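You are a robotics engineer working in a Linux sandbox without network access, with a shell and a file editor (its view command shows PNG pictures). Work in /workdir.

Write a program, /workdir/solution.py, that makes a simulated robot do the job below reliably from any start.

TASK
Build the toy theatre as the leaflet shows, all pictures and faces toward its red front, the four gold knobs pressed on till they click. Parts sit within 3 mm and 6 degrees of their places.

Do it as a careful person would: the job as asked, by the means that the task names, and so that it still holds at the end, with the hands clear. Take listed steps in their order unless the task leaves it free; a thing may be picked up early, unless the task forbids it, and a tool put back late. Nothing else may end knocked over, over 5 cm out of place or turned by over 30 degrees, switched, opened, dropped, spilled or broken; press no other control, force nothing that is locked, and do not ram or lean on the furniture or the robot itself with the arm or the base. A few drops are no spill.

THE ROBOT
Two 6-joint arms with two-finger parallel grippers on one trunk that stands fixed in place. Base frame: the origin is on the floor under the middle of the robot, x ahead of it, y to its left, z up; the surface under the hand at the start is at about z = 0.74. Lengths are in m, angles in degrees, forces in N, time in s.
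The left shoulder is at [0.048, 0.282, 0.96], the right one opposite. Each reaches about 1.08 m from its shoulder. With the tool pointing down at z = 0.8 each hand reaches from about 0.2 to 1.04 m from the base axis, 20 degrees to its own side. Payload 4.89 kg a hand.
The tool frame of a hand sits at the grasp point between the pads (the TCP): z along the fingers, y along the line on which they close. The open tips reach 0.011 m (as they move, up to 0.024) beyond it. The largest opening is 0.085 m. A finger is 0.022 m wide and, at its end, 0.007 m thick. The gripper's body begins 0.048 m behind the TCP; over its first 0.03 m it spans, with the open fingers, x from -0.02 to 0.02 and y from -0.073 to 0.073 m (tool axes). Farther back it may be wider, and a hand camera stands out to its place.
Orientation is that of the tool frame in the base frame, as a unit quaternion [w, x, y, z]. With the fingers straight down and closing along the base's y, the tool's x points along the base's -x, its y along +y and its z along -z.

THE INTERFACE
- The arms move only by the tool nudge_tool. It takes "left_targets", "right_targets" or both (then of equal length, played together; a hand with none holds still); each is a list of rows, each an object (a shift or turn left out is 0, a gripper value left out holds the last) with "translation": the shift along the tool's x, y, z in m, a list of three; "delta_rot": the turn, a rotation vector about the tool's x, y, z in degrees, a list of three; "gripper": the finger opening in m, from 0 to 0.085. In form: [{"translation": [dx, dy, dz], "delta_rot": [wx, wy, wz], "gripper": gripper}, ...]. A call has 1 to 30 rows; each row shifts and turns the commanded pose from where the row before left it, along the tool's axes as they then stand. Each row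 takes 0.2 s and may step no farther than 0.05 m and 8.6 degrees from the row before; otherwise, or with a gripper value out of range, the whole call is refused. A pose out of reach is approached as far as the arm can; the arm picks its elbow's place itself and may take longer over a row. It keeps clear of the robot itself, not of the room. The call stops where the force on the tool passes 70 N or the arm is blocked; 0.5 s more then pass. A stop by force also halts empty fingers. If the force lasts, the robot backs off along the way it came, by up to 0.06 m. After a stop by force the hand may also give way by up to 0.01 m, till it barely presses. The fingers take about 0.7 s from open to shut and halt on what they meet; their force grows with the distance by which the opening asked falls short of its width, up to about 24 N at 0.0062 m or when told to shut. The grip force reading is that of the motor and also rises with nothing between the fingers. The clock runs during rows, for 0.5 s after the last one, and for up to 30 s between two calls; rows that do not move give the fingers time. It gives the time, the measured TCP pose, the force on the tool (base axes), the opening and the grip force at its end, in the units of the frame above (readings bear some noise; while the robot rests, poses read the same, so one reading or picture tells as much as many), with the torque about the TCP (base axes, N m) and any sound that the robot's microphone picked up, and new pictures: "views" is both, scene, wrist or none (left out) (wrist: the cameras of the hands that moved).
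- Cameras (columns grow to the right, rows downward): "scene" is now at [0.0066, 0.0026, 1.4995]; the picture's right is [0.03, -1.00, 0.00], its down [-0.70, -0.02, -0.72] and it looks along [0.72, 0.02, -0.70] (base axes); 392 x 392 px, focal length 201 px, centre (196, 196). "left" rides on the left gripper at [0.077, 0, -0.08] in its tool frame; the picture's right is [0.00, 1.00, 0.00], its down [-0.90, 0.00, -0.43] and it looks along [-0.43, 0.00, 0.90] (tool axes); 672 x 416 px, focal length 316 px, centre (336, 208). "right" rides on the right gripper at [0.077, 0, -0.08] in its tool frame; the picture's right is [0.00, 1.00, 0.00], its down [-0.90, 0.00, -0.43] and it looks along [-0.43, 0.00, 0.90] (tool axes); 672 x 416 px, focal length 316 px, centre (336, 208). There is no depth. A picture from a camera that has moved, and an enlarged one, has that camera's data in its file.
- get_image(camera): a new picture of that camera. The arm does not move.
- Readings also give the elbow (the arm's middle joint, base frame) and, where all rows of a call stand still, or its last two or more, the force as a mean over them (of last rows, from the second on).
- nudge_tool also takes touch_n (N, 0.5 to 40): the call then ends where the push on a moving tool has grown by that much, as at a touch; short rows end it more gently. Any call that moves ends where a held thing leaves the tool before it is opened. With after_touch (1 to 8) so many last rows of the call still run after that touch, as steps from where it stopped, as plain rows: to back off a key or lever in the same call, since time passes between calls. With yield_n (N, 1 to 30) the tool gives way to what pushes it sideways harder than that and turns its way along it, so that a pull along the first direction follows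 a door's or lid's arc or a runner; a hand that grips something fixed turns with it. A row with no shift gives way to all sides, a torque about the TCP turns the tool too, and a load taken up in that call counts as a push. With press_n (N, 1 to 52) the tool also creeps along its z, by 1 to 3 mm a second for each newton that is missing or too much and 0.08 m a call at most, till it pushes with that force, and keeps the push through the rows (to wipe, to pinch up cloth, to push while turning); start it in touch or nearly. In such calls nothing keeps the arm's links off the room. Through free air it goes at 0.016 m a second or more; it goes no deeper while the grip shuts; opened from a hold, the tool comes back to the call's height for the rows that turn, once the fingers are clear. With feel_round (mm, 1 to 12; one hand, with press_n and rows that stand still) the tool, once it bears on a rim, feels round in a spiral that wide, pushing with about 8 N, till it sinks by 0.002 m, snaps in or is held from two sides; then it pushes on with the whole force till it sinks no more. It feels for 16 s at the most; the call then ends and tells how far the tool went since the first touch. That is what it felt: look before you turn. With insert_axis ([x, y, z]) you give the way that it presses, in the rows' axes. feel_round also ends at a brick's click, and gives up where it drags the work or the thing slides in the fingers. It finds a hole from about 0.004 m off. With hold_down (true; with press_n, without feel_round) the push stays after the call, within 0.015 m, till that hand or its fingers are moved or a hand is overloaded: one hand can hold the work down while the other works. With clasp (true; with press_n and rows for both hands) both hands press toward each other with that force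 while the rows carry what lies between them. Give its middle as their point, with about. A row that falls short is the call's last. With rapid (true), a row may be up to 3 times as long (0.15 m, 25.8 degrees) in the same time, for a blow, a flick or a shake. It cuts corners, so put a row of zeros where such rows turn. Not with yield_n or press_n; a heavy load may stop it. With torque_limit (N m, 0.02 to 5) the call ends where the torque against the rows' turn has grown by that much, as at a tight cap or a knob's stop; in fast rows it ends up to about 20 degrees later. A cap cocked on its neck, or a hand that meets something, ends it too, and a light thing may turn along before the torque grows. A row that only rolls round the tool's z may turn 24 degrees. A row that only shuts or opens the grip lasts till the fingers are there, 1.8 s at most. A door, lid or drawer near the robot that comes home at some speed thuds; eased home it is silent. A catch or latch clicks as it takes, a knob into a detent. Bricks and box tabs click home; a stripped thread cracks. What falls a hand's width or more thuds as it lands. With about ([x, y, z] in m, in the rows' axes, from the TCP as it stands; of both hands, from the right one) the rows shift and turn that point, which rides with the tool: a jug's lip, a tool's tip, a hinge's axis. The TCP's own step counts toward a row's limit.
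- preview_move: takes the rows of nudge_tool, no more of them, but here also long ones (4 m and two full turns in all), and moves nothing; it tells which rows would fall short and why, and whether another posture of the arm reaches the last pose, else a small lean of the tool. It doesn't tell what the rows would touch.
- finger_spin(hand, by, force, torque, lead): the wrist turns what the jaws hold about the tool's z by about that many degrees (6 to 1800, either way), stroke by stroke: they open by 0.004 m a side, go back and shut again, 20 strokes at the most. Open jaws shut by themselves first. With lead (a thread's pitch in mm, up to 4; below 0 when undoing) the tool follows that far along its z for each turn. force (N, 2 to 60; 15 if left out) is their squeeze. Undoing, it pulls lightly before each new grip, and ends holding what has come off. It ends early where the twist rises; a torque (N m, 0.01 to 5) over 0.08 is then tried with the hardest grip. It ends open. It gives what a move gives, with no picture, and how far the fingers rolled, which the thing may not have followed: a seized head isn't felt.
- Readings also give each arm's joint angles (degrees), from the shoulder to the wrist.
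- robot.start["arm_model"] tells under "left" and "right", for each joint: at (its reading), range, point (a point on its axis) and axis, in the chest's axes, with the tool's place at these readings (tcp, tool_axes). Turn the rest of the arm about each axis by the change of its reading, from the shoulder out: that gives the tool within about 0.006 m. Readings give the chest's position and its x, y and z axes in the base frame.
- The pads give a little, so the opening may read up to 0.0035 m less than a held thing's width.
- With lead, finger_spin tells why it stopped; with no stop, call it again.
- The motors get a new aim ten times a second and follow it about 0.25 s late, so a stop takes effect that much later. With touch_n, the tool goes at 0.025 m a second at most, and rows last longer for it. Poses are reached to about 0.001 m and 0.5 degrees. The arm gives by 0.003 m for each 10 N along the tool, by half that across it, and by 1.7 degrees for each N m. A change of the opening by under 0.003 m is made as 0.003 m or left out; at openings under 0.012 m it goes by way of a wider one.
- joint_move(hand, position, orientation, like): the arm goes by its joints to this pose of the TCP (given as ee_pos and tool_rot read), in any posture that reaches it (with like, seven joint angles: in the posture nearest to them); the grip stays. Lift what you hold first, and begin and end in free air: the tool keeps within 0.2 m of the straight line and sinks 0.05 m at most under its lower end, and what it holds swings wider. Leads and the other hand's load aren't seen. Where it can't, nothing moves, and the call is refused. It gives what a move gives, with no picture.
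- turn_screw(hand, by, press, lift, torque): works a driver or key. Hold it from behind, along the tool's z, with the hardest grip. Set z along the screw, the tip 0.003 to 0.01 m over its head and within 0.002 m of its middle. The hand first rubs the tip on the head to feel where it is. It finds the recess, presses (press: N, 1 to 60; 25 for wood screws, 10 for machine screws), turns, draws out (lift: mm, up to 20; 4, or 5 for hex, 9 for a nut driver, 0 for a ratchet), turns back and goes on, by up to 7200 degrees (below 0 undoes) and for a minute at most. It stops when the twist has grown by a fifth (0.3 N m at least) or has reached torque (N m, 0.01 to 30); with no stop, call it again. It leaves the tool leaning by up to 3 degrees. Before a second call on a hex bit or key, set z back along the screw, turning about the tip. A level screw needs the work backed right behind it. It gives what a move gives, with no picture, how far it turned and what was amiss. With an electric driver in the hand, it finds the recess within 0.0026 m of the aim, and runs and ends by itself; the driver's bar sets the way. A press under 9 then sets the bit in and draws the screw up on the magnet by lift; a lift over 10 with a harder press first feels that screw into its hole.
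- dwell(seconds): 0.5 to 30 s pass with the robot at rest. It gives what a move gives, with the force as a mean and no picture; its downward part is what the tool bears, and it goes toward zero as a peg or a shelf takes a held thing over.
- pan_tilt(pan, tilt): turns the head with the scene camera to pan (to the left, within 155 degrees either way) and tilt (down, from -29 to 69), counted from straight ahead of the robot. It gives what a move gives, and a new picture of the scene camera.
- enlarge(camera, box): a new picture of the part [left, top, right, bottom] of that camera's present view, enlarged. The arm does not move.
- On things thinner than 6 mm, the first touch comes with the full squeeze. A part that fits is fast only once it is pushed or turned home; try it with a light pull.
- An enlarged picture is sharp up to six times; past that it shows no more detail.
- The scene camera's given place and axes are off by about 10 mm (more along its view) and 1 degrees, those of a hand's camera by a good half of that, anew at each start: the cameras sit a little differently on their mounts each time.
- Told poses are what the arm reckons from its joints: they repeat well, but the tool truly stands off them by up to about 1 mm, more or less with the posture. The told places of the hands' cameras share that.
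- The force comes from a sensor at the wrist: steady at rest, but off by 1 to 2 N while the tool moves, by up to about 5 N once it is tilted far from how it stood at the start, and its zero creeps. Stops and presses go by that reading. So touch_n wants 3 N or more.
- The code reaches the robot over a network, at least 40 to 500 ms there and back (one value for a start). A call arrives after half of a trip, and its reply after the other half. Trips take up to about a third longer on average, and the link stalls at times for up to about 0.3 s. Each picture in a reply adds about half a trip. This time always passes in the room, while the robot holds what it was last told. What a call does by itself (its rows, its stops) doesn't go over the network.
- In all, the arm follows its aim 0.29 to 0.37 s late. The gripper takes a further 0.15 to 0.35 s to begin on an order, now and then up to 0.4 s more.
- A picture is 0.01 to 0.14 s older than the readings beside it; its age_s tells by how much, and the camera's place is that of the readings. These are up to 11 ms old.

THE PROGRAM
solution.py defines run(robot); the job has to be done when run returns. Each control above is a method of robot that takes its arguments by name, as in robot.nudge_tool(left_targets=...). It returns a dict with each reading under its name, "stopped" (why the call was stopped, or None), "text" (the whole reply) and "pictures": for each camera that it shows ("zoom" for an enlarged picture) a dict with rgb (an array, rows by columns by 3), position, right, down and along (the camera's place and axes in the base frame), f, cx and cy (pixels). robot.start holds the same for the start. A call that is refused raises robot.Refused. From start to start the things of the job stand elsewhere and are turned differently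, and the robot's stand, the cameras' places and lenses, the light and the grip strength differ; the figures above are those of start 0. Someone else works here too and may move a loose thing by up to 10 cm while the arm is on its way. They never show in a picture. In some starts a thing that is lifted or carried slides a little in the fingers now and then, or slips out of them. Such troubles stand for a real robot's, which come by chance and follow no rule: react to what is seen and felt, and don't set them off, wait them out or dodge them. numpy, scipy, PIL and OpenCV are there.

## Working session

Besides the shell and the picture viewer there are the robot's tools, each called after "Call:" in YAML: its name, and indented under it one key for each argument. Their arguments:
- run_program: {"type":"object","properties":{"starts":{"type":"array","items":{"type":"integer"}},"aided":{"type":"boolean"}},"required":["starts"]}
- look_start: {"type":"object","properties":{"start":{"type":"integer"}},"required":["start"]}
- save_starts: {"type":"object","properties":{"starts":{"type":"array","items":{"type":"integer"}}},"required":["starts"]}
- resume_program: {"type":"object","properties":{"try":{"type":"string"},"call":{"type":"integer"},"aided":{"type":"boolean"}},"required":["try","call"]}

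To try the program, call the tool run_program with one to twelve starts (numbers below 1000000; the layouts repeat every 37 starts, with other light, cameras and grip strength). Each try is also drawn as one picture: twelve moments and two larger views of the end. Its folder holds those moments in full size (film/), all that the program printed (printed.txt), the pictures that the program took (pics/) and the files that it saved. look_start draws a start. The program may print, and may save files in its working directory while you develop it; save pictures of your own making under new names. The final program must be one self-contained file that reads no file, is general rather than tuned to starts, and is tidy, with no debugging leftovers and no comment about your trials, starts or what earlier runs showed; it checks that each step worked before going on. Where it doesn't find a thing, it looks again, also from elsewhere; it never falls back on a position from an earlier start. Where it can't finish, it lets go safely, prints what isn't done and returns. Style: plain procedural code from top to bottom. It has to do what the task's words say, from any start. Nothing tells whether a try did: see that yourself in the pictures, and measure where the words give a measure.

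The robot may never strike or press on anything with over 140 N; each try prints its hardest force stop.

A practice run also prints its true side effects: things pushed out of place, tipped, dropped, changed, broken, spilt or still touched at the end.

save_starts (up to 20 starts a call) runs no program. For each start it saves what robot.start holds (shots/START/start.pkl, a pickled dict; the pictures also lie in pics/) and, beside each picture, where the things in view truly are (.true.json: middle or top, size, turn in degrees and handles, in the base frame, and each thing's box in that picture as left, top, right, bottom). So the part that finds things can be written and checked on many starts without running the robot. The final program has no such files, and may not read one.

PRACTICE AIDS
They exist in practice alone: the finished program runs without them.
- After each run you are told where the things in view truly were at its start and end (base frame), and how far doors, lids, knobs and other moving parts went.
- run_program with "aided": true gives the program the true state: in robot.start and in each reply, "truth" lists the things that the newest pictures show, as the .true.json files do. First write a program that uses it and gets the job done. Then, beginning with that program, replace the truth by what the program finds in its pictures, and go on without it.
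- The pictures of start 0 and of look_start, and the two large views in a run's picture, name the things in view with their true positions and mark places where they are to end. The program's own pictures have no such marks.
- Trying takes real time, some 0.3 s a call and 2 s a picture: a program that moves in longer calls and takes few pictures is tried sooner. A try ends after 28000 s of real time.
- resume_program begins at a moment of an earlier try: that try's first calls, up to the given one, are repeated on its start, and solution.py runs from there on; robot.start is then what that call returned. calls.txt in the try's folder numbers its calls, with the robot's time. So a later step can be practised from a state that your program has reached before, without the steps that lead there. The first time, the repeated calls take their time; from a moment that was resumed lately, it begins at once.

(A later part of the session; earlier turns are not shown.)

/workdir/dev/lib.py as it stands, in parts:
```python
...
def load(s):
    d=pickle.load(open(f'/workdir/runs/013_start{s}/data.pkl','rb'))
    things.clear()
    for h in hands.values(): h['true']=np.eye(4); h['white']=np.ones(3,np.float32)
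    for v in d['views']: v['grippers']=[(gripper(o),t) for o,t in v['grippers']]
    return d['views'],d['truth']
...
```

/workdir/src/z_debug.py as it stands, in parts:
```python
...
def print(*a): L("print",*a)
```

```bash
cd /workdir; cat src/f_skills.py
```

```text
# ---------------------------------------------------------------- measuring at the stage

PADS = shift(z=0.012)
IN_HAND = [(slid, 0.3, slid, 0.3, turned, 0.3) for slid, turned in ((0.6, 0.5), (3, 2.5), (9, 9))]
SLID = (4, 0.3, 5, 0.3, 5, 0.3)
IN_SEAT = (0.8, 0.8, 3, 1.5, 1.5, 1)
SWAY = {"post": (0.3, 0.3, 0.2, 0.35, 0.35, 0),
        **{name: (0.7, 0.7, 0.2, 0.2, 0.1, 0.3) for name in ("gable", "back bar")}}
ASIDE = ((0, 0), (0, 0), (1.3, 0), (-1.3, 0), (0, 1.3), (0, -1.3), (2, 1), (-2, -1), (-1, 2), (1, -2))


def camera_doubts(views):
    """The first view is that of the working hand; the others are tied to it through the stage."""
    return [unknown((0.3, 0.3, 0.4, 0.05, 0.05, 0.05) if view is views[0] else (0.8, 0.8, 0.8, 0.15, 0.15, 0.15),
                    views=[view]) for view in views]


def fit_part(name, label, views, pose, spread, pivot, scan):
    """A pose near this one, with its worth. Its height is scanned by the edges that run across the part.

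    A part cannot be lower than its seat, nor below the seat's rim unless it is in line with it.
    """
    pose, score = seek(name, views, pose, spread, pivot)
    poses = np.array([shift(z=up) @ pose for up in np.linspace(-scan, scan, 17)])
    ends = likeness([template(view, name, pose, 100, 0.7) for view in views], poses, 0)
    off = (inverse(seat_pose(label)) @ poses[ends.argmax()])[:3, 3]
    possible = off[2] > SEATS[label]["depth"] - 0.003 or off[2] > -0.004 and length(off[:2]) < 0.004
    return poses[ends.argmax()], (score + ends.max()) / 2 - 0.2 * (not possible)


def measure(name, label, views, spreads, pivot=np.eye(4), slides=()):
    """Fits the stage, the part and what it goes on to the pictures; returns the part's likeness.

    The part is looked for within each of the spreads; a wider one has to fit clearly better to be believed.
    If none fits well, it is also looked for lower down, by each of the slides.
    """
    frame = [n for n in things if things[n].get("seat") and kind_of(n) in SWAY and n != name and supports(label)]
    for part in frame:
        things[part]["pose"] = pose_of("stage") @ SEATS[things[part]["seat"]]["pose"]
    fits = [seek("stage", views, pose_of("stage"), (k, k, 0, 0, 0, k / 3), others=frame) for k in (0.8, 2.5)]
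    pose, score = fits[int(fits[1][1] > fits[0][1] + 0.04)]
    if score < 0.45:
        raise RuntimeError("the stage is not where it was")
    relocate("stage", pose)
    unknowns, found = [unknown((1.5, 1.5, 0, 0, 0, 0.5), riders("stage")), *camera_doubts(views)], []
    for view in views:
        change = seek("stage", [view], pose, (0.7, 0.7, 0, 0, 0, 0.1), others=frame)[0] @ inverse(pose)
        found += [matches(view, n, change @ pose_of(n), 4) for n in ("stage", *frame)]
    for slack in (6, 2):
        solve(found, unknowns, slack)
    for post in supports(label):
        things[post]["pose"] = seek(post, views, pose_of(post), np.multiply(SWAY["post"], 0.7))[0]
    unknowns += [unknown(SWAY[kind_of(n)], [n]) for n in frame]
    fits = [fit_part(name, label, views, pose_of(name), spread, pivot, 0.0005) for spread in spreads]
    if fits[0][1] < 0.82:
        fits += [fit_part(name, label, views, shift(z=-down) @ pose_of(name), SLID, pivot, 0.006) for down in slides]
    sizes = np.array([sum(template(view, name, pose, 60)["size"] for view in views) + 1 for pose, _ in fits])
    doubts = 0.05 * np.minimum(np.arange(len(fits)), 2)
    best = np.argmax([score for _, score in fits] * np.minimum(sizes / sizes[0] + 0.1, 1) - doubts)
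    things[name]["pose"] = fits[best][0]
    adjust(views, [name, "stage", *frame], [unknown(spreads[min(best, 1)], [name], pivot=pivot), *unknowns], (4, 3))
    return seen(name, views)


def watched(name):
    """The point that the second camera aims at and the size of its picture."""
    form = shape_of(name)
    return carry(pose_of(name), form["middle"] * 0.5), max(0.13, 1.7 * form["radius"])


def doubt(name, label, views):
    """How far off (mm) the part's foot may be when measured in these views; its size in the first tells little."""
    sheets = [template(view, n, pose_of(n), 90) for view in views for n in (name, "stage", *supports(label))]
    own = sheets[0]["view"] = dict(views[0])
    found = [{**s, "pixels": project(s["view"], carry(pose_of(s["name"]), s["points"]))}
             for s in sheets if len(s["points"])]
    errors = solve(found, [unknown((3, 3, 3, 2, 2, 2), [name]), unknown((0.3, 0.3, 3, 0, 0, 0), views=[own]),
                           *camera_doubts(views)], 2, rounds=1)[0]
    half = shape_of(name)["corners"][:, 0].max() * 17.5 * (kind_of(name) not in ROUND)
    return length(errors * [1, 1, 0.5, 0.3, 0.3 + 0.5 * half, half])


def lookout(hand, name, label, stay=True):
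    """Brings the idle hand to where its camera shows best how the part stands to its seat."""
    idle, (target, size) = other(hand), watched(name)
    here, around, own = hands[idle]["tool"], obstacles(idle), framing(hand, hands[hand]["tool"], target, 1.0)
    work = [shift(z=-height_over(name, label)) @ hands[hand]["tool"]] * bool(hands[hand]["load"])
    for tool in work:
        around["arm"] = np.concatenate([around["arm"], arm_balls(hand, tool)])
    options = []
    ways = itertools.product((0.3, 0.4), range(0, 360, 20), (30, 50, 65))
    for tool in [here, *[view_from(target, *way) for way in ways]]:
        if ((stay or length((tool - here)[:3, 3]) > 0.1) and reaches(idle, tool, 0.01)
                and abs(posture(idle, tool)[1]) < 200 and lowest(tool, 0) > TRAVEL_FLOOR
                and clearance(idle, tool, hands[idle]["opening"], around) > 0.025):
            view = framing(idle, tool, target, size)
            own["grippers"] = view["grippers"]
            options.append((doubt(name, label, [own, view]) * (0.8 if tool is here else 1), tool))
    for _, tool in sorted(options, key=lambda option: option[0])[:12]:
        if (tool is hands[idle]["tool"] or go(idle, tool, 30)) and (not work or joints_allow(hand, work)):
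            return fingers(idle, 0)
    park(idle)


def both_views(hand, name):
    return [photo(hand), photo(other(hand), *watched(name))]


def misfit(name, label):
    """How a part stands to its seat: sideways and upward (mm, at its worst end), tilt and turn (degrees)."""
    off = inverse(seat_pose(label)) @ pose_of(name)
    round_one, half = kind_of(name) in ROUND, shape_of(name)["corners"][:, 0].max()
    ends = carry(off, np.outer((-1, 1), (0 if round_one else half, 0, 0)))
    spin = abs(wrap(heading(off)))
    return (1000 * length(off[:2, 3]), 1000 * ends[:, 2].max(), tilt(off),
            0 if round_one else min(spin, 180 - spin) if name in EITHER_WAY else spin)


def sits_right(name, label):
    return np.less(misfit(name, label), (2.8, 3.5, 5.5, 5)).all()


# ---------------------------------------------------------------- taking and placing

def refit(name, views, least, loose=3):
    """Takes over a thing's exact place if the pictures show it that well near where it was; tells whether they do."""
    pose, stands = pose_of(name), tilt(pose_of(name)) < 10
    if in_rack(name) and kind_of(name) == "post":
        spread = (1.5, 1.5, 0.3, *[0.3 if len(views) == 1 else 2.5] * 2, 0)
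    elif in_rack(name):
        pose, spread = upright(pose), (1.5, 1.5, 0.3, 2.5, 0.3, 0.5)
    elif things[name].get("on"):
        spread = IN_SEAT
    else:
        spread = (loose, loose, 0, 0, 0, 0 if kind_of(name) in ROUND and stands else loose / 2)
    level = inverse(pose) @ (upright(pose) if stands else shift(*middle_of(name)))
    pose, score = seek(name, views, pose, spread, level)
    if score > least:
        relocate(name, pose)
        adjust(views, [name], [unknown(np.array(spread) / 2, riders(name), pivot=level)], (4, 3))
    return score > least


def look_at(hand, name, loose=3):
    """Checks from close by that a thing is still there."""
    if not refit(name, [photo(hand)], 0.4 if things[name].get("fallen") else 0.5, loose):
        raise RuntimeError(f"the {name} is not where it was")


def gripping(hand, width, slack=3):
    return max(width - 0.8 - slack, 1.2) < 1000 * hands[hand]["opening"] < width + slack


def take_hold(plan):
    """Comes down on a thing and shuts the fingers on it."""
    if "hand" not in plan:
        raise RuntimeError("no hand has room and reach for the move")
    hand, name, width, wide = (plan[key] for key in ("hand", "name", "width", "wide"))
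    tool = pick_pose(name, width) @ plan["reach"]
    link.update(part=name, tried=[*link["tried"], (hand, tool)])
    fingers(hand, wide)
    park(other(hand))
    travel(hand, above(tool, rise_over(name, tool)))
    look_at(hand, name)
    come_down(hand, above(pick_pose(name, width) @ plan["reach"], 0.004 * plan.get("shallow", 0)))
    if plan.get("shallow"):
        growth = (fingertip(width / 1000) - fingertip(wide)) * -tool[2, 2]
        slide(hand, way_up(tool) * -(0.007 + growth), 0.001, touch_n=4)
        slide(hand, way_up(tool) * (0.0012 + growth))
    fingers(hand, 0)
    if not gripping(hand, width) and not (things[name].get("fallen") and gripping(hand, width, 14)):
        raise RuntimeError(f"the fingers missed the {name}")
    relocate(name, pick_pose(name, width))
    hands[hand]["plan"] = {**plan, "start": pose_of(name)}


def centre_load(hand):
    """The pads centre what they hold: it can only slide and turn in their plane."""
    state = hands[hand]
    slip = inverse(PADS) @ state["hold"] @ inverse(state["plan"]["hold"]) @ PADS
    slip = shift(slip[0, 3], 0, slip[2, 3]) @ turn(y=rotation_of(slip)[1])
    state["hold"] = state["rest"] = PADS @ slip @ inverse(PADS) @ state["plan"]["hold"]
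    things[state["load"]]["pose"] = state["tool"] @ state["hold"]


def pick_up(plan):
    take_hold(plan)
    hand, name, plan = plan["hand"], plan["name"], hands[plan["hand"]]["plan"]
    hands[hand].update(load=name, hold=inverse(hands[hand]["tool"]) @ pose_of(name))
    things[name], link["heard"] = {"pose": pose_of(name)}, ""
    centre_load(hand)
    stopped = slide(hand, (0, 0, 0.02), 0.003) or slide(hand, (0, 0, 0.015), 0.008)
    if not plan["firm"]:
        plan["width"] = max(1000 * hands[hand]["opening"] + 1, 4)
    if stopped or not gripping(hand, plan["width"]):
        raise RuntimeError(stopped or f"the {name} slipped out")


def let_go(hand):
    """Opens the fingers and draws them up; a thin thing first comes to rest between them."""
    state = hands[hand]
    state["load"] = None
    if state["plan"]["width"] == 4:
        send(hand, [{"gripper": 0.007}, *[{}] * 5])
    fingers(hand, openings(state["plan"]["width"])[1])
    rise(hand, max(0.045, top_of(state["plan"]["name"]) + 0.015 - lowest(state["tool"], 0)))


def measure_held(hand, label):
    """Finds out how the part sits in the hand and over its seat; it may have slid down, even to a thinner place."""
    state, name = hands[hand], hands[hand]["load"]
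    if state["opening"] < 0.0012:
        raise RuntimeError(f"the {name} slipped out")
    if not gripping(hand, state["plan"]["width"]):
        state["plan"]["width"] = 1000 * state["opening"]
    spreads = np.multiply(IN_HAND, (1, 1, 1, 1, 0.2 if kind_of(name) == "knob" else 0.5 if name in PEGS else 1, 1))
    things[name]["pose"] = state["tool"] @ state["rest"]
    slides = np.arange((pose_of(name) - state["tool"] @ state["plan"]["hold"])[2, 3], play(hand), 0.007)
    if measure(name, label, both_views(hand, name), spreads, inverse(state["rest"]) @ PADS, slides) < 0.4:
        raise RuntimeError(f"the {name} is not seen in the hand")
    hold = state["hold"] = inverse(state["tool"]) @ pose_of(name)
    if length(carry(hold, shape_of(name)["corners"]) - carry(state["rest"], shape_of(name)["corners"])).max() > 0.002:
        centre_load(hand)
        state["hold"] = hold


def sinks_freely(hand, depth):
    """Lowers the load, and backs off if it touches something."""
    touched = depth > 0.004 and touch_down(hand, depth, 6)
    if touched:
        slide(hand, (0, 0, 0.008))
    return not touched


def line_up(hand, label, height, aside):
    """Holds the part that high over its seat; returns how far it had to be moved sideways."""
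    goal, name, hold = seat_pose(label), hands[hand]["load"], hands[hand]["hold"]
    off = inverse(goal) @ pose_of(name)
    spin = heading(off) if kind_of(name) in ROUND else 180 * (abs(heading(off)) > 90)
    goal = goal @ mm(*aside) @ shift(z=height) @ turn(z=spin)
    if not reaches(hand, goal @ inverse(hold), 0.001):
        raise RuntimeError(f"the {name} is out of reach as it is held")
    moved, sinking = length((goal - pose_of(name))[:2, 3]), (pose_of(name) - goal)[2, 3]
    if sinking > 0.006:
        settle(hand, shift(z=sinking) @ goal @ inverse(hold), hold[:3, 3])
        if not sinks_freely(hand, sinking):
            return math.inf
    settle(hand, goal @ inverse(hold), hold[:3, 3])
    return moved


def height_over(name, label):
    return pose_of(name)[2, 3] - seat_pose(label)[2, 3]


def push_down(hand, force, **options):
    send(hand, [{}] * 8, press_n=force, insert_axis=(-hands[hand]["tool"][2, :3]).tolist(), **options)


def insert(hand, label):
    """Carries the held part over its seat, lines it up by both cameras and lowers it in."""
    name, depth, planned = hands[hand]["load"], SEATS[label]["depth"], hands[hand]["plan"]["hold"]
    around, opening = obstacles(hand, (), True), openings(hands[hand]["plan"]["width"])[1]
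    sight = (seat_pose(label)[:3, 3] - shoulder(other(hand))) * [1, 1, 0]
    sight *= 0.3 * (kind_of(name) == "knob") / length(sight)
    tool = max((pose @ inverse(planned) for pose in alike(kind_of(name), seat_pose(label))),
               key=lambda tool: ease(hand, tool, opening, 0.05, around) - twist(hand, tool)
               + abs(tool[:3, 0] @ sight) + 0.1 * tool[:3, 0] @ sight)
    tool = shift(z=depth + 0.028) @ tool @ planned @ inverse(hands[hand]["hold"])
    travel(hand, hover(hand, tool))
    sinks_freely(hand, (hands[hand]["tool"] - tool)[2, 3])
    lookout(hand, name, label)
    measure_held(hand, label)
    for aside in ASIDE:
        for _ in range(3):
            line_up(hand, label, depth + 0.003, aside)
            measure_held(hand, label)
            if line_up(hand, label, depth + 0.003, aside) < 0.0016:
                break
        slide(hand, (0, 0, -height_over(name, label)), 0.001, touch_n=7)
        if height_over(name, label) > depth - 0.003 and kind_of(name) != "post" and not supports(label):
            push_down(hand, 8, feel_round=3)
        felt = height_over(name, label)
        measure_held(hand, label)
        if max(felt, misfit(name, label)[1] / 1000) < depth - 0.004:
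            return
        rise(hand, depth + 0.005 - height_over(name, label))
    raise RuntimeError(f"the {name} did not go in")


def check_seated(hand, name, label):
    """Looks whether the part, now let go, sits in its place."""
    expected = inverse(pose_of("stage")) @ shift(z=-height_over(name, label)) @ upright(pose_of(name))
    spread = np.multiply(IN_SEAT, (1, 1, 1, 0.3, 0.3, 0) if kind_of(name) == "knob" else 1)
    for attempt in range(3):
        things[name].update(on="stage", pose=pose_of("stage") @ expected)
        if attempt:
            lookout(hand, name, label, stay=False)
        score = measure(name, label, both_views(hand, name), [spread * (0.6, 0.6, 0.2, 0.6, 0.6, 0.6), spread * 2])
        if score > 0.5 and sits_right(name, label):
            break
    else:
        raise RuntimeError(f"the {name} does not sit right")
    if supports(label):
        things[name]["pose"] = shift(z=-height_over(name, label)) @ upright(pose_of(name))
    things[name].update(seat=label, done=name not in PEGS and (kind_of(name) != "knob" or clicked()))


def straighten(hand, name, label, tool):
    """A flat has play in its slot. One that tips too far is taken again from the same tool pose and let go anew."""
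    for _ in range(8):
        tipped = math.radians(tilt(pose_of(name))) * (shape_of(name)["middle"][2] - 0.008)
        if hands[hand]["plan"]["width"] != 4 or supports(label) or tipped < 0.0023:
            return
        fingers(hand, 0.025)
        come_down(hand, tool)
        fingers(hand, 0)
        let_go(hand)
        check_seated(hand, name, label)


def clicked():
    return "snap" in link["heard"] or "click" in link["heard"]


def press_knob(name):
    """Pushes on the knob's top with the shut fingers, harder and harder, until it clicks."""
    top, around = shift(*carry(pose_of(name), np.array([0, 0, 0.02]))), {h: obstacles(h, [name], True) for h in hands}
    options = [(hand, top @ turn(z=spin) @ turn(y=lean) @ DOWN @ shift(z=-fingertip(0)))
               for hand in hands for spin in ALL_ROUND for lean in LEANS[:7]]
    hand, tool = max(options, key=lambda o: ease(*o, 0, 0.03, around[o[0]]) - (tilt(o[1] @ DOWN) / 35) ** 2
                     - 0.001 * length(rotation_of(inverse(hands[o[0]]["tool"]) @ o[1]))
                     - length((hands[o[0]]["tool"] - o[1])[:3, 3]))
    fingers(hand, 0)
    travel(hand, shift(z=0.02) @ tool)
    come_down(hand, shift(z=0.008) @ tool)
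    slide(hand, (0, 0, -0.015), 0.001, touch_n=5)
    if abs(hands[hand]["tool"][2, 3] - tool[2, 3]) > 0.0055:
        raise RuntimeError(f"the {name} was not felt on its post")
    for force in (15, 25, 35, 45, 52, 52):
        if not clicked():
            push_down(hand, force)
    rise(hand, 0.03)
    if not clicked():
        raise RuntimeError(f"the {name} did not click")


# ---------------------------------------------------------------- turning the dolls

def facing(name, view):
    """The doll's heading by its three white buttons, or None if the picture does not show them."""
    foot = pose_of(name)[:3, 3]
    angles = math.atan2(*(view["camera"][:3, 3] - foot)[1::-1]) + np.radians(np.arange(-75, 75.1, 0.5))
    heights = np.arange(1, 31, 0.25)
    radii = np.interp(heights, (14, 29), (12.3, 9.6))[:, None]
    skin = np.stack([radii * np.cos(angles), radii * np.sin(angles), heights[:, None] + 0 * angles], -1) / 1000
    colours = cv2.remap(view["image"] * hands[view["hand"]]["white"], project(view, foot + skin).astype(np.float32),
                        None, cv2.INTER_LINEAR)
    white = colours.min(2) / (colours.max(2) + 20)
    out = np.hypot(*np.meshgrid(np.radians(np.arange(-17, 17.1, 0.5)) * 11.6, np.arange(-3.5, 3.6, 0.25)))
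    disc, ring = out < 2.1, (out > 2.3) & (out < 3.5)
    fit = cv2.filter2D(white, -1, disc / disc.sum() - ring / ring.sum())
    fits = np.stack([fit[np.abs(heights - z) <= 2, 30:-30] for z in (9, 16, 23)])
    row, column = np.unravel_index(fits.sum(0).argmax(), fits.shape[1:])
    if fits[:, row, column].min() < 0.08 or fits[:, row, column].mean() < 0.16:
        return None
    return math.degrees(angles[30 + column]) + 90


def turn_to_front(name):
    """Finds a doll's buttons from above and turns it on its peg, by the head, until it faces the front."""
    def at_head(angle, up=0.0):
        place = carry(pose_of(name), np.array([0, 0, 0.033 + fingertip(0.02) + up]))
        return shift(*place) @ turn(z=heading(pose_of("stage")) + angle + 90) @ DOWN

    def look(angle):
        angle = min((a for a in range(-180, 180, 5) if reaches(hand, at_head(a, 0.045), 0.003)),
                    key=lambda a: abs(wrap(a - angle)))
        travel(hand, at_head(angle, 0.045))
        view = photo(hand, middle_of(name), 0.075)
        things[name]["pose"], score = seek(name, [view], pose_of(name), (1, 1, 0.2, 0.3, 0.3, 0))
        adjust([view], [name], [unknown((1, 1, 0.2, 0.5, 0.5, 0), [name])], (8, 5))
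        if score < 0.35:
            raise RuntimeError(f"the {name} is not on its peg")
        return facing(name, view)

    def stroke_is_free(first, last):
        ends = [coordinates(hand, at_head(angle)) for angle in (first, last)]
        return abs(ends[0][5] - ends[1][5]) < abs(first - last) + 5 and all(
            reaches(hand, tool, 0.003) and clearance(hand, tool, 0.032, around) > 0.003
            for tool in [at_head(first), *between(*ends, 1, 12)])

    spares = {h: max(posture(h, at_head(a, 0.045))[0] for a in (0, 90)) for h in hands}
    hand = max(hands, key=lambda h: min(spares[h], 0.02) - 0.01 * parked(h))
    if spares[hand] < 0.004:
        raise RuntimeError(f"the {name} is out of reach")
    park(other(hand))
    fingers(hand, 0.032)
    around = obstacles(hand, [name])
    for _ in range(6):
        found = next((f for f in map(look, (0, 90, 180, -90, 45, 135, -135, -45)) if f is not None), None)
        if found is None:
            raise RuntimeError(f"the {name}'s buttons were not found")
        off = wrap(found - heading(pose_of("stage")))
        if abs(off) < 2:
            return
        strokes = [(last + off * share, last) for share in (1, 0.5, 0.25)
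                   for last in sorted(range(-180, 180, 15), key=abs)]
        first, last = next((stroke for stroke in strokes if stroke_is_free(*stroke)), (None, None))
        if first is None:
            raise RuntimeError(f"no room to turn the {name}")
        travel(hand, at_head(first, 0.045))
        come_down(hand, at_head(first))
        fingers(hand, 0)
        glide(hand, hands[hand]["tool"] @ turn(z=first - last))
        fingers(hand, 0.032)
        rise(hand, 0.045)
    raise RuntimeError(f"the {name} does not face the front")
```

```bash
cd /workdir; cat src/y_main.py
```

```text
# ---------------------------------------------------------------- the job

def fetch(label):
    """Takes up the part for a seat; one that stands badly is first set in a better place."""
    fallen = [name for name in free_parts(label) if things[name].get("fallen")]
    if fallen:
        return take_up(fallen[0], label)
    if label == "gable":
        find_stars()
    plan = plan_seat(label)
    name, goals = plan["name"], alike(SEATS[label]["kind"], seat_pose(label))
    if on_the_table(name) and (plan["worth"] < 0.25 or plan["width"] != GRIPS[kind_of(name)][0]["width"]):
        spots = [place for place in free_spots(name, theatre_site())
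                 if imagine(name, place, lambda name: plan_carry(name, goals))["worth"] > plan["worth"] + 0.25]
        if set_aside(name, spots):
            plan = plan_seat(label)
    return pick_up(plan) if "hand" in plan else take_up(name, label)


def work_on(label):
    """Brings a part into its seat and finishes it there."""
    for _ in range(12):
        hand, name = holder(), sitter(label)
        if name and things[name]["done"]:
            return
        if name:
            link["part"] = name
            (turn_to_front if name in PEGS else press_knob)(name)
            things[name]["done"] = True
        elif not hand:
            fetch(label)
        elif hands[hand]["plan"].get("mishaps", 0) > 1:
            put_back(hand)
        elif not hands[hand]["plan"]["firm"]:
            hand_over(hand, label)
        else:
            name = hands[hand]["load"]
            insert(hand, label)
            tool = hands[hand]["tool"]
            let_go(hand)
            check_seated(hand, name, label)
            straighten(hand, name, label, tool)
    raise RuntimeError(f"the {label} gets no nearer to its seat")


def clear_hands():
    """After a mishap: finds out what the hands still hold, and draws them up and away."""
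    for hand, state in hands.items():
        send(hand, [{}] * 3)
        if state["load"] and state["opening"] > 0.0012:
            state["plan"]["mishaps"] = state["plan"].get("mishaps", 0) + 1
        else:
            state["load"] = None
        if lowest(state["tool"], state["opening"], load_of(hand)) < TABLE + 0.22:
            if not state["load"]:
                fingers(hand, min(state["opening"] + 0.008, 0.085))
            rise(hand, 0.06)
    if link["part"] in PARTS and link["part"] in things and not holder():
        lose(link["part"])


def still_there(name, views):
    """A thing that the pictures hardly show is taken to be where it was."""
    views = best_views(name, views, pose_of(name), 5)
    hidden = sum(template(view, name, pose_of(name), 20)["size"] for view in views) < 60
    return hidden or refit(name, views, 0.5 if things[name].get("on") else 0.6)


def wanted():
    """The parts that are worth a search, once both hands are free for it."""
    return [name for name in PARTS if name not in things and link["missed"].count(name) < 3 and not holder()]


def look_again():
    """Looks over the table; what is not where it was is searched for."""
    views = overview()
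    for name in BASES:
        if name not in things or not still_there(name, views):
            find_standing(name, views)
    for name in PARTS:
        if name in things and not (holder() and name == link["part"]) and not still_there(name, views):
            lose(name)
    for name in wanted():
        look_for(name, views)


def works(step, *arguments):
    """Runs a step and tells whether it went through without a mishap."""
    try:
        step(*arguments)
    except Exception as mishap:
        print("Mishap:", mishap)
        return False
    return True


def persist(step, *arguments):
    """Runs a step; after a mishap it looks over the table again and has another go. Tells whether it worked."""
    for attempt in range(7):
        if attempt and not works(clear_hands):
            continue
        if (attempt or wanted()) and not works(look_again):
            continue
        link["part"] = hands[holder()]["load"] if holder() else None
        if works(step, *arguments):
            return True
    return False


def unfinished():
    return [label for label in SEATS if not (sitter(label) and things[sitter(label)]["done"])]


def build():
    """Works through the leaflet. It goes on past a part that sits but could not be finished, and stops at a gap."""
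    persist(make_room)
    passed_over = []
    for _ in range(2 * len(SEATS)):
        label = next((label for label in unfinished() if label not in passed_over), None)
        if label and not persist(work_on, label):
            passed_over.append(label)
            if not sitter(label) or not works(clear_hands):
                return


def withdraw():
    if holder():
        put_back(holder())
    for hand in hands:
        park(hand)


def run(robot):
    wake(robot)
    if works(survey) or works(survey):
        build()
    not_done = unfinished()
    if not works(withdraw) and works(clear_hands):
        works(withdraw)
    print("Not done: " + ", ".join(not_done) if not_done else "The theatre is built.")
```

```bash
cd /workdir; cat src/a_shapes.py | cut -c1-200 | sed -n 1,272p
```

```text
"""Builds the toy theatre of the leaflet with two arms and their hand cameras.

Every thing on the table is a set of convex solids with a pose. The same solids are used to find
the thing in pictures, to keep the hands clear of it and to check where it came to sit.
Shapes are given in mm, everything else is in m and degrees. A thing's x runs to the right as seen
from its front, its y to the back, its z up from its foot.
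"""
import itertools
import math

import cv2
import numpy as np
from scipy import ndimage
from scipy.spatial import ConvexHull, cKDTree
from scipy.spatial.transform import Rotation

TABLE = 0.740
GREY, WOOD, RED, PINK, PURPLE, BLUE, GREEN, DARK = range(8)

CELL = 0.003
PLAN = np.stack(np.meshgrid(np.arange(0.2, 1.25, CELL), np.arange(-0.7, 0.7, CELL), indexing="ij"), -1)

things = {}
lost = {}
hands = {"left": {"side": 1}, "right": {"side": -1}}
link = {}
chance = np.random.default_rng(1)


# ---------------------------------------------------------------- poses

def shift(x=0.0, y=0.0, z=0.0):
    pose = np.eye(4)
    pose[:3, 3] = x, y, z
    return pose


def turn(x=0.0, y=0.0, z=0.0):
    pose = np.eye(4)
    pose[:3, :3] = cv2.Rodrigues(np.radians([x, y, z], dtype=float))[0]
    return pose


def mm(x=0.0, y=0.0, z=0.0):
    return shift(x / 1000, y / 1000, z / 1000)


def inverse(pose):
    return np.linalg.inv(pose)


def carry(pose, points):
    return points @ pose[:3, :3].T + pose[:3, 3]


def rotation_of(pose):
    return Rotation.from_matrix(pose[:3, :3]).as_rotvec(degrees=True)


def heading(pose):
    return math.degrees(math.atan2(pose[1, 0], pose[0, 0]))


def tilt(pose):
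    return math.degrees(math.acos(min(1.0, max(-1.0, pose[2, 2]))))


def wrap(degrees):
    return (degrees + 180) % 360 - 180


def length(vectors):
    return np.linalg.norm(vectors, axis=-1)


UP, DOWN = np.array([0, 0, 1.0]), turn(y=180)


# ---------------------------------------------------------------- shapes

def solid(corners, colour, front=None):
    """A convex solid: corners, face planes, face colours, and edges with their two faces."""
    corners = np.array(corners, float) / 1000
    hull = ConvexHull(corners)
    planes, face = np.unique(hull.equations.round(6) + 0.0, axis=0, return_inverse=True)
    face = face.ravel()
    edges = [(*np.delete(hull.simplices[i], k), face[i], face[j])
             for i, around in enumerate(hull.neighbors) for k, j in enumerate(around) if face[i] < face[j]]
    colours = np.where(planes[:, 1] < -0.99, colour if front is None else front, colour)
    middle = (corners.min(0) + corners.max(0)) / 2
    return {"corners": corners, "planes": planes, "colours": colours, "edges": np.array(edges),
            "triangles": corners[hull.simplices], "middle": middle, "radius": length(corners - middle).max()}


def box(x, y, z, colour, front=None):
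    return solid(list(itertools.product(x, y, z)), colour, front)


def lathe(profile, colour, x=0, y=0, sides=24):
    angles = np.arange(sides) * 2 * np.pi / sides
    return solid([(x + r * np.cos(a), y + r * np.sin(a), z) for r, z in profile for a in angles], colour)


def flat(outline, front):
    return solid([(side * x, y, z) for x, z in outline for side in (-1, 1) for y in (-2, 2)], WOOD, front)


def arc(wide, high, z, first=0, last=90, steps=7):
    angles = np.radians(np.linspace(first, last, steps))
    return list(zip(wide * np.cos(angles), z + high * np.sin(angles)))


def tab(half, top=14):
    return flat([(half - 1.5, 0), (half, 1.5), (half, top)], WOOD)


def paint(outline, colour, x=0):
    """A patch of a flat's picture."""
    return solid([(x + side * u, y, z) for u, z in outline for side in (-1, 1) for y in (-2.05, -2)], colour)


def dot(x, z, radius, colour):
    return paint(arc(radius, radius, z, -90, 90), colour, x)


def doll(colour, *headwear):
    return [lathe([(11, 0), (12, 1), (12, 14), (9.3, 29), (6, 33)], colour),
            lathe(arc(9.3, 9.3, 41, -65, 75, 6), WOOD, sides=16), *headwear]


def bar():
    return [box((-127, 127), (-11, 11), (0, 10), BLUE),
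            *[lathe([(3.5, -0.05), (3.5, 10.05)], DARK, x, sides=12) for x in (-115, 115)]]


def printed(across, up, colour):
    """A patch on the leaflet's sloping face."""
    return solid([(x, u * 150 / 304.5, u * 265 / 304.5 + z) for x in across for u in up for z in (0, 0.2)], colour)


def shape(solids, spacing=0.004):
    """A thing's solids, the most telling one first, with a cloud of points over their surface."""
    cloud = []
    for a, b, c in np.concatenate([s["triangles"] for s in solids]):
        steps = int(max(length(b - a), length(c - a), length(c - b)) / spacing * 1.5) + 1
        u, v = np.array([(i, j) for i in range(steps + 1) for j in range(steps + 1 - i)]).T / steps
        cloud.append(a + u[:, None] * (b - a) + v[:, None] * (c - a))
    corners = np.concatenate([s["corners"] for s in solids])
    cloud = np.concatenate([corners, *cloud])
    cloud = cloud[np.unique((cloud / spacing).round(), axis=0, return_index=True)[1]]
    middle = (corners.min(0) + corners.max(0)) / 2
    return {"solids": solids, "cloud": cloud, "corners": corners, "middle": middle,
            "radius": length(corners - middle).max()}


STAGE_TOP, RACK_TOP, SOCKET, PEG = 26, 17, 14, 10
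SLOTS = {"backdrop": (0, 64, 75), "hill": (0, 34, 60), "fir": (-66, 7, 13), "apple tree": (66, 7, 13),
         "toadstool": (58, -24, 9), "left curtain": (-83, -62, 17), "right curtain": (83, -62, 17)}
PEGS = {"green doll": (18, -52), "wizard": (-4, -2), "queen": (-40, -35)}
HOLES = {"back left": (-115, 65), "back right": (115, 65), "front left": (-115, -65), "front right": (115, -65)}
IN_RACK = {"left rack": {"toadstool": (0, -105), "hill": (0, -40), "fir": (-50, 30), "apple tree": (50, 30),
                         "backdrop": (0, 105)},
           "right rack": {"curtain 1": (-50, 40), "curtain 2": (50, 40), "post 1": (-75, -40),
                          "post 2": (-25, -40), "post 3": (25, -40), "post 4": (75, -40)}}
KNOBS = ["knob 1", "knob 2", "knob 3", "knob 4"]
PARTS = ["gable", "back bar", *IN_RACK["left rack"], *IN_RACK["right rack"], *PEGS, *KNOBS]
INLAY = (STAGE_TOP, STAGE_TOP + 0.05)


def rack(deep, places):
    """A rack's board; its slots have no edges to look for, since its parts hide them at first."""
    slots = [lathe([(7.5, RACK_TOP), (7.5, RACK_TOP + 0.05)], DARK, x, y, 12) if "post" in part else
             box(x + np.array([-1, 1]) * SLOTS.get(part, SLOTS["left curtain"])[2], (y - 2.3, y + 2.3),
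                 (RACK_TOP, RACK_TOP + 0.05), DARK) for part, (x, y) in places.items()]
    return shape([box((-105, 105), (-deep, deep), (0, RACK_TOP), WOOD),
                  *[{**slot, "edges": slot["edges"][:0]} for slot in slots]])


SHAPES = {
    "stage": shape([box((-130, 130), (-73, 80), (0, STAGE_TOP), WOOD),
                    box((-130, 130), (-80, -73), (0, STAGE_TOP), RED),
                    *[box((x - half - 0.2, x + half + 0.2), (y - 2, y + 2), INLAY, DARK)
                      for x, y, half in SLOTS.values()],
                    *[lathe([(6.8, z) for z in INLAY], DARK, x, y, 20) for x, y in HOLES.values()],
                    *[lathe([(2.6, STAGE_TOP), (2.6, STAGE_TOP + PEG)], WOOD, x, y, 12)
                      for x, y in PEGS.values()]]),
    "left rack": rack(125, IN_RACK["left rack"]),
    "right rack": rack(62.5, IN_RACK["right rack"]),
    "leaflet": shape([printed((66, 181), (20, 70), WOOD), printed((66, 181), (9, 20), BLUE),
                      printed((66, 181), (70, 81), BLUE),
                      solid([(x, y, z) for x in (-210, 210) for y, z in ((0, 0), (150, 265), (195, 0))], GREY)], 0.01),
    "other work": shape([box((-1600, -1120), (0, 400), (0, 30), GREY),
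                         box((-1600, -1230), (400, 650), (0, 270), GREY)], 0.03),
    "green doll": shape(doll(GREEN, lathe(arc(9.8, 9.8, 42.5, 10, 80, 4), WOOD, sides=16))),
    "wizard": shape(doll(PURPLE, lathe([(10.5, 45.5), (10.5, 47)], PURPLE),
                         lathe([(7.5, 47), (0.5, 64)], PURPLE, sides=16))),
    "queen": shape(doll(PINK, lathe([(7.5, 47), (8.5, 55)], WOOD, sides=16))),
    "toadstool": shape([flat(arc(19, 20, 35), RED), tab(9, 35), paint([(9, 14), (9, 35)], GREY)]),
    "hill": shape([flat([(95, 14), *arc(95, 28, 26, steps=9)], GREEN), tab(60),
                   solid([(x, y, z) for x, z in ((-20, 14), (16, 14), (0.5, 53.8), (-9.5, 53.8))
                          for y in (-2.05, -2)], WOOD),
                   *[dot(x, z, 3.3, DARK)
                     for x, z in ((-70, 26), (-50, 36), (-35, 23), (35, 34), (52, 23), (72, 30))]]),
    "fir": shape([flat([(21.6, 54), (11.2, 81)], GREEN), flat([(28, 26), (17.6, 54)], GREEN),
                  flat([(15.2, 81), (2, 110)], GREEN), tab(13, 26), paint([(13, 14), (13, 26)], DARK)]),
    "apple tree": shape([flat(arc(28, 35, 73, -90, 90, 13), GREEN), tab(13, 45), paint([(13, 14), (13, 38)], DARK)]),
    "curtain": shape([flat([(20, 14), (20, 132)], RED), tab(17),
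                      *[paint([(20, low), (20, high)], WOOD) for low, high in ((14, 20), (52.5, 59.2))]]),
    "backdrop": shape([flat([(95, 14), (95, 124)], BLUE), tab(75), paint([(19, 14), (19, 76)], GREY, -5),
                       *[paint([(8, 14), (8, 86)], GREY, x) for x in (-32, 22)], dot(55, 97, 15, WOOD),
                       *[paint([(11, 86), (0, 104)], RED, x) for x in (-32, 22)]]),
    "post": shape([lathe([(6, 0), (7, 1), (7, 145)], GREY), lathe([(3, 145), (3, 161.5), (2, 163)], WOOD, sides=16)]),
    "back bar": shape(bar()),
    "gable": shape([*bar(), flat(arc(88, 42, 10, steps=9), WOOD), paint(arc(79, 32, 13.5, steps=9), BLUE)]),
    "knob": shape([lathe([(8, 0), (9, 1), (9, 12), (6.5, 17.5), (2, 20)], WOOD)]),
}


def kind_of(name):
    return name.rstrip("1234 ")


def shape_of(name):
    return SHAPES[kind_of(name)]


def pose_of(name):
    return things[name]["pose"]


def middle_of(name):
    return carry(pose_of(name), shape_of(name)["middle"])


def top_of(name):
    return carry(pose_of(name), shape_of(name)["corners"])[:, 2].max()


def cloud_of(name, pose=None):
    return carry(pose_of(name) if pose is None else pose, shape_of(name)["cloud"])


def on_table(places, margin=0.0):
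    across, deep = np.moveaxis((places - link["table"][:2, 3]) @ link["table"][:2, :2], -1, 0)
    return (across < -margin) & (across > margin - 1.12) & (deep > margin) & (deep < 0.7 - margin)


def on_the_table(name):
    return name in PARTS and not things[name].get("on")


def riders(name):
    """The thing and all that sits in or on it."""
    return [name, *[rider for other in things if things[other].get("on") == name for rider in riders(other)]]


def relocate(name, pose):
    change = pose @ inverse(pose_of(name))
    for rider in riders(name):
        things[rider]["pose"] = change @ pose_of(rider)


def imagine(name, pose, question):
    """The answer to a question about a thing, if it were at that pose."""
    real = pose_of(name)
    relocate(name, pose)
    try:
        return question(name)
    finally:
        relocate(name, real)
```

```bash
cd /workdir; cat dev/chk.py; ls runs | tail -20; ls runs/027* | head -30
```

```text
"""chk.py < text : offsets of the parts' middles from their places, from the told end truth"""
import sys,re,numpy as np
from scipy.optimize import least_squares
P={'toadstool':[(58,-24)],'hill':[(0,34)],'fir':[(-66,7)],'apple':[(66,7)],'castle':[(0,64)],'curtain':[(-83,-62),(83,-62)],'doll':[(18,-52),(-4,-2),(-40,-35)],'post':[(a,b) for a in(-115,115) for b in(-65,65)],'gable':[(0,-65)],'bar':[(0,65)],'stage':[(0,0)]}
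for line in sys.stdin:
    if not line.strip(): continue
    tag,rest=line.split(':',1); T=[(k,np.array([float(x),float(y)])*1000,a) for k,x,y,a in re.findall(r'(\w+) (\S+) ([^\s;]+)(?: ([^\s;]+))?',rest)]
    s=[t for t in T if t[0]=='stage'][0]; x0=np.array([*s[1],float(s[2])])
    def offs(x):
        c,n=np.cos(np.radians(x[2])),np.sin(np.radians(x[2])); R=np.array([[c,n],[-n,c]])
        return [min((R@(t[1]-x[:2])-p for p in P[t[0]]),key=np.linalg.norm) for t in T]
    x=least_squares(lambda x:np.concatenate([o*(3 if t[0]=='stage' else 1) for o,t in zip(offs(x),T) if t[0] in('stage','post','doll','gable','bar')]),x0).x
    print(tag,' '.join(f"{t[0][:5]} {o[0]:.1f},{o[1]:.1f}" for o,t in zip(offs(x),T) if t[0] in('fir','apple','castle','curtain')),'| rest',max(np.linalg.norm(o) for o,t in zip(offs(x),T) if t[0] not in('fir','apple','castle','curtain')).round(1))
ds_02.jpg
ds_03.jpg
ds_04.jpg
ds_05.jpg
ds_06.jpg
ds_07.jpg
ds_08.jpg
ds_09.jpg
ds_10.jpg
ds_11.jpg
ds_12.jpg
ds_13.jpg
ds_14.jpg
ds_15.jpg
ds_16.jpg
ds_17.jpg
ds_18.jpg
ds_19.jpg
ds_20.jpg
ds_21.jpg
runs/027_start55:
calls.txt
e0928.pkl
end.pkl
f0171.pkl
f0174.pkl
f0177.pkl
f0189.pkl
f0200.pkl
f0240.pkl
f0250.pkl
f0290.pkl
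f0293.pkl
f0304.pkl
f0314.pkl
film
film.png
log.txt
m0156.pkl
m0160.pkl
m0164.pkl
m0168.pkl
m0221.pkl
m0226.pkl
m0230.pkl
m0234.pkl
m0272.pkl
m0277.pkl
m0280.pkl
m0284.pkl
```

View /workdir/start0/pics/000_scene.png

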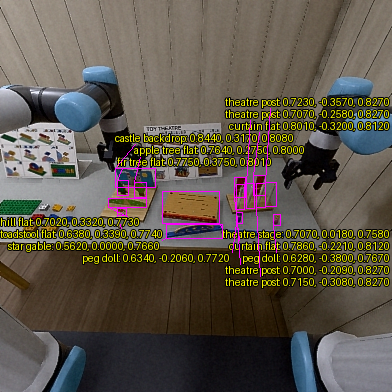

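```bash
cd /workdir; ls start0/pics; ls shots | head -50 | tr '\n' ' '; ls shots/0/pics; python3 -c "
import json
d=json.load(open('shots/0/pics/000_scene.true.json'))
print(type(d), len(d))
for t in (d if isinstance(d,list) else d.get('things',d)): print(json.dumps(t)[:260])
" | head -50
```

```text
000_left.json
000_left.png
000_right.json
000_right.png
000_scene.json
000_scene.png
0 1 10 11 12 13 14 15 16 17 18 19 2 3 4 5 6 7 8 9 000_left.json
000_left.png
000_left.true.json
000_right.json
000_right.png
000_right.true.json
000_scene.json
000_scene.png
000_scene.true.json
<class 'dict'> 2
{"name": "theatre stage", "centre": [0.707, 0.018, 0.758], "size": [0.26, 0.16, 0.036], "yaw": -96.0, "tilt": 0, "foot_top_z": [0.74, 0.776], "box": [162, 191, 219, 223]}
{"name": "toadstool flat", "centre": [0.638, 0.339, 0.774], "size": [0.038, 0.004, 0.055], "yaw": -96.0, "tilt": 0, "foot_top_z": [0.746, 0.801], "box": [117, 208, 126, 215]}
{"name": "hill flat", "centre": [0.702, 0.332, 0.773], "size": [0.19, 0.004, 0.054], "yaw": -96.0, "tilt": 0, "foot_top_z": [0.746, 0.8], "box": [108, 198, 146, 207]}
{"name": "fir tree flat", "centre": [0.775, 0.375, 0.801], "size": [0.056, 0.004, 0.11], "yaw": -96.0, "tilt": 2, "foot_top_z": [0.746, 0.857], "box": [117, 180, 128, 195]}
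{"name": "apple tree flat", "centre": [0.764, 0.275, 0.8], "size": [0.056, 0.004, 0.108], "yaw": -96.0, "tilt": 3, "foot_top_z": [0.746, 0.854], "box": [134, 182, 146, 197]}
{"name": "castle backdrop", "centre": [0.844, 0.317, 0.808], "size": [0.19, 0.004, 0.124], "yaw": -96.0, "tilt": 3, "foot_top_z": [0.746, 0.87], "box": [115, 168, 155, 187]}
{"name": "curtain flat", "centre": [0.786, -0.221, 0.812], "size": [0.04, 0.004, 0.132], "yaw": -81.0, "tilt": 3, "foot_top_z": [0.746, 0.878], "box": [234, 177, 245, 197]}
{"name": "curtain flat", "centre": [0.801, -0.32, 0.812], "size": [0.04, 0.004, 0.132], "yaw": -81.0, "tilt": 3, "foot_top_z": [0.746, 0.878], "box": [253, 175, 265, 195]}
{"name": "peg doll", "centre": [0.628, -0.38, 0.767], "size": [0.024, 0.024, 0.055], "yaw": -161.0, "tilt": 0, "foot_top_z": [0.74, 0.795], "box": [273, 214, 280, 225]}
{"name": "peg doll", "centre": [0.634, -0.206, 0.772], "size": [0.024, 0.024, 0.064], "yaw": -160.0, "tilt": 0, "foot_top_z": [0.74, 0.804], "box": [236, 212, 242, 223]}
{"name": "peg doll", "centre": [0.87, -0.342, 0.766], "size": [0.024, 0.024, 0.052], "yaw": -72.0, "tilt": 0, "foot_top_z": [0.74, 0.792]}
{"name": "theatre post", "centre": [0.7, -0.209, 0.827], "size": [0.014, 0.014, 0.163], "yaw": -81.0, "tilt": 0, "foot_top_z": [0.746, 0.909], "box": [236, 184, 244, 209]}
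{"name": "theatre post", "centre": [0.707, -0.258, 0.827], "size": [0.014, 0.014, 0.163], "yaw": -81.0, "tilt": 0, "foot_top_z": [0.746, 0.909], "box": [246, 183, 254, 208]}
{"name": "theatre post", "centre": [0.715, -0.308, 0.827], "size": [0.014, 0.014, 0.163], "yaw": -81.0, "tilt": 0, "foot_top_z": [0.746, 0.909], "box": [256, 183, 265, 207]}
{"name": "theatre post", "centre": [0.723, -0.357, 0.827], "size": [0.014, 0.014, 0.163], "yaw": -81.0, "tilt": 0, "foot_top_z": [0.746, 0.909], "box": [265, 182, 276, 206]}
{"name": "star gable", "centre": [0.562, 0.0, 0.766], "size": [0.254, 0.022, 0.052], "yaw": -79.0, "tilt": 0, "foot_top_z": [0.74, 0.792], "box": [166, 224, 222, 238]}
```

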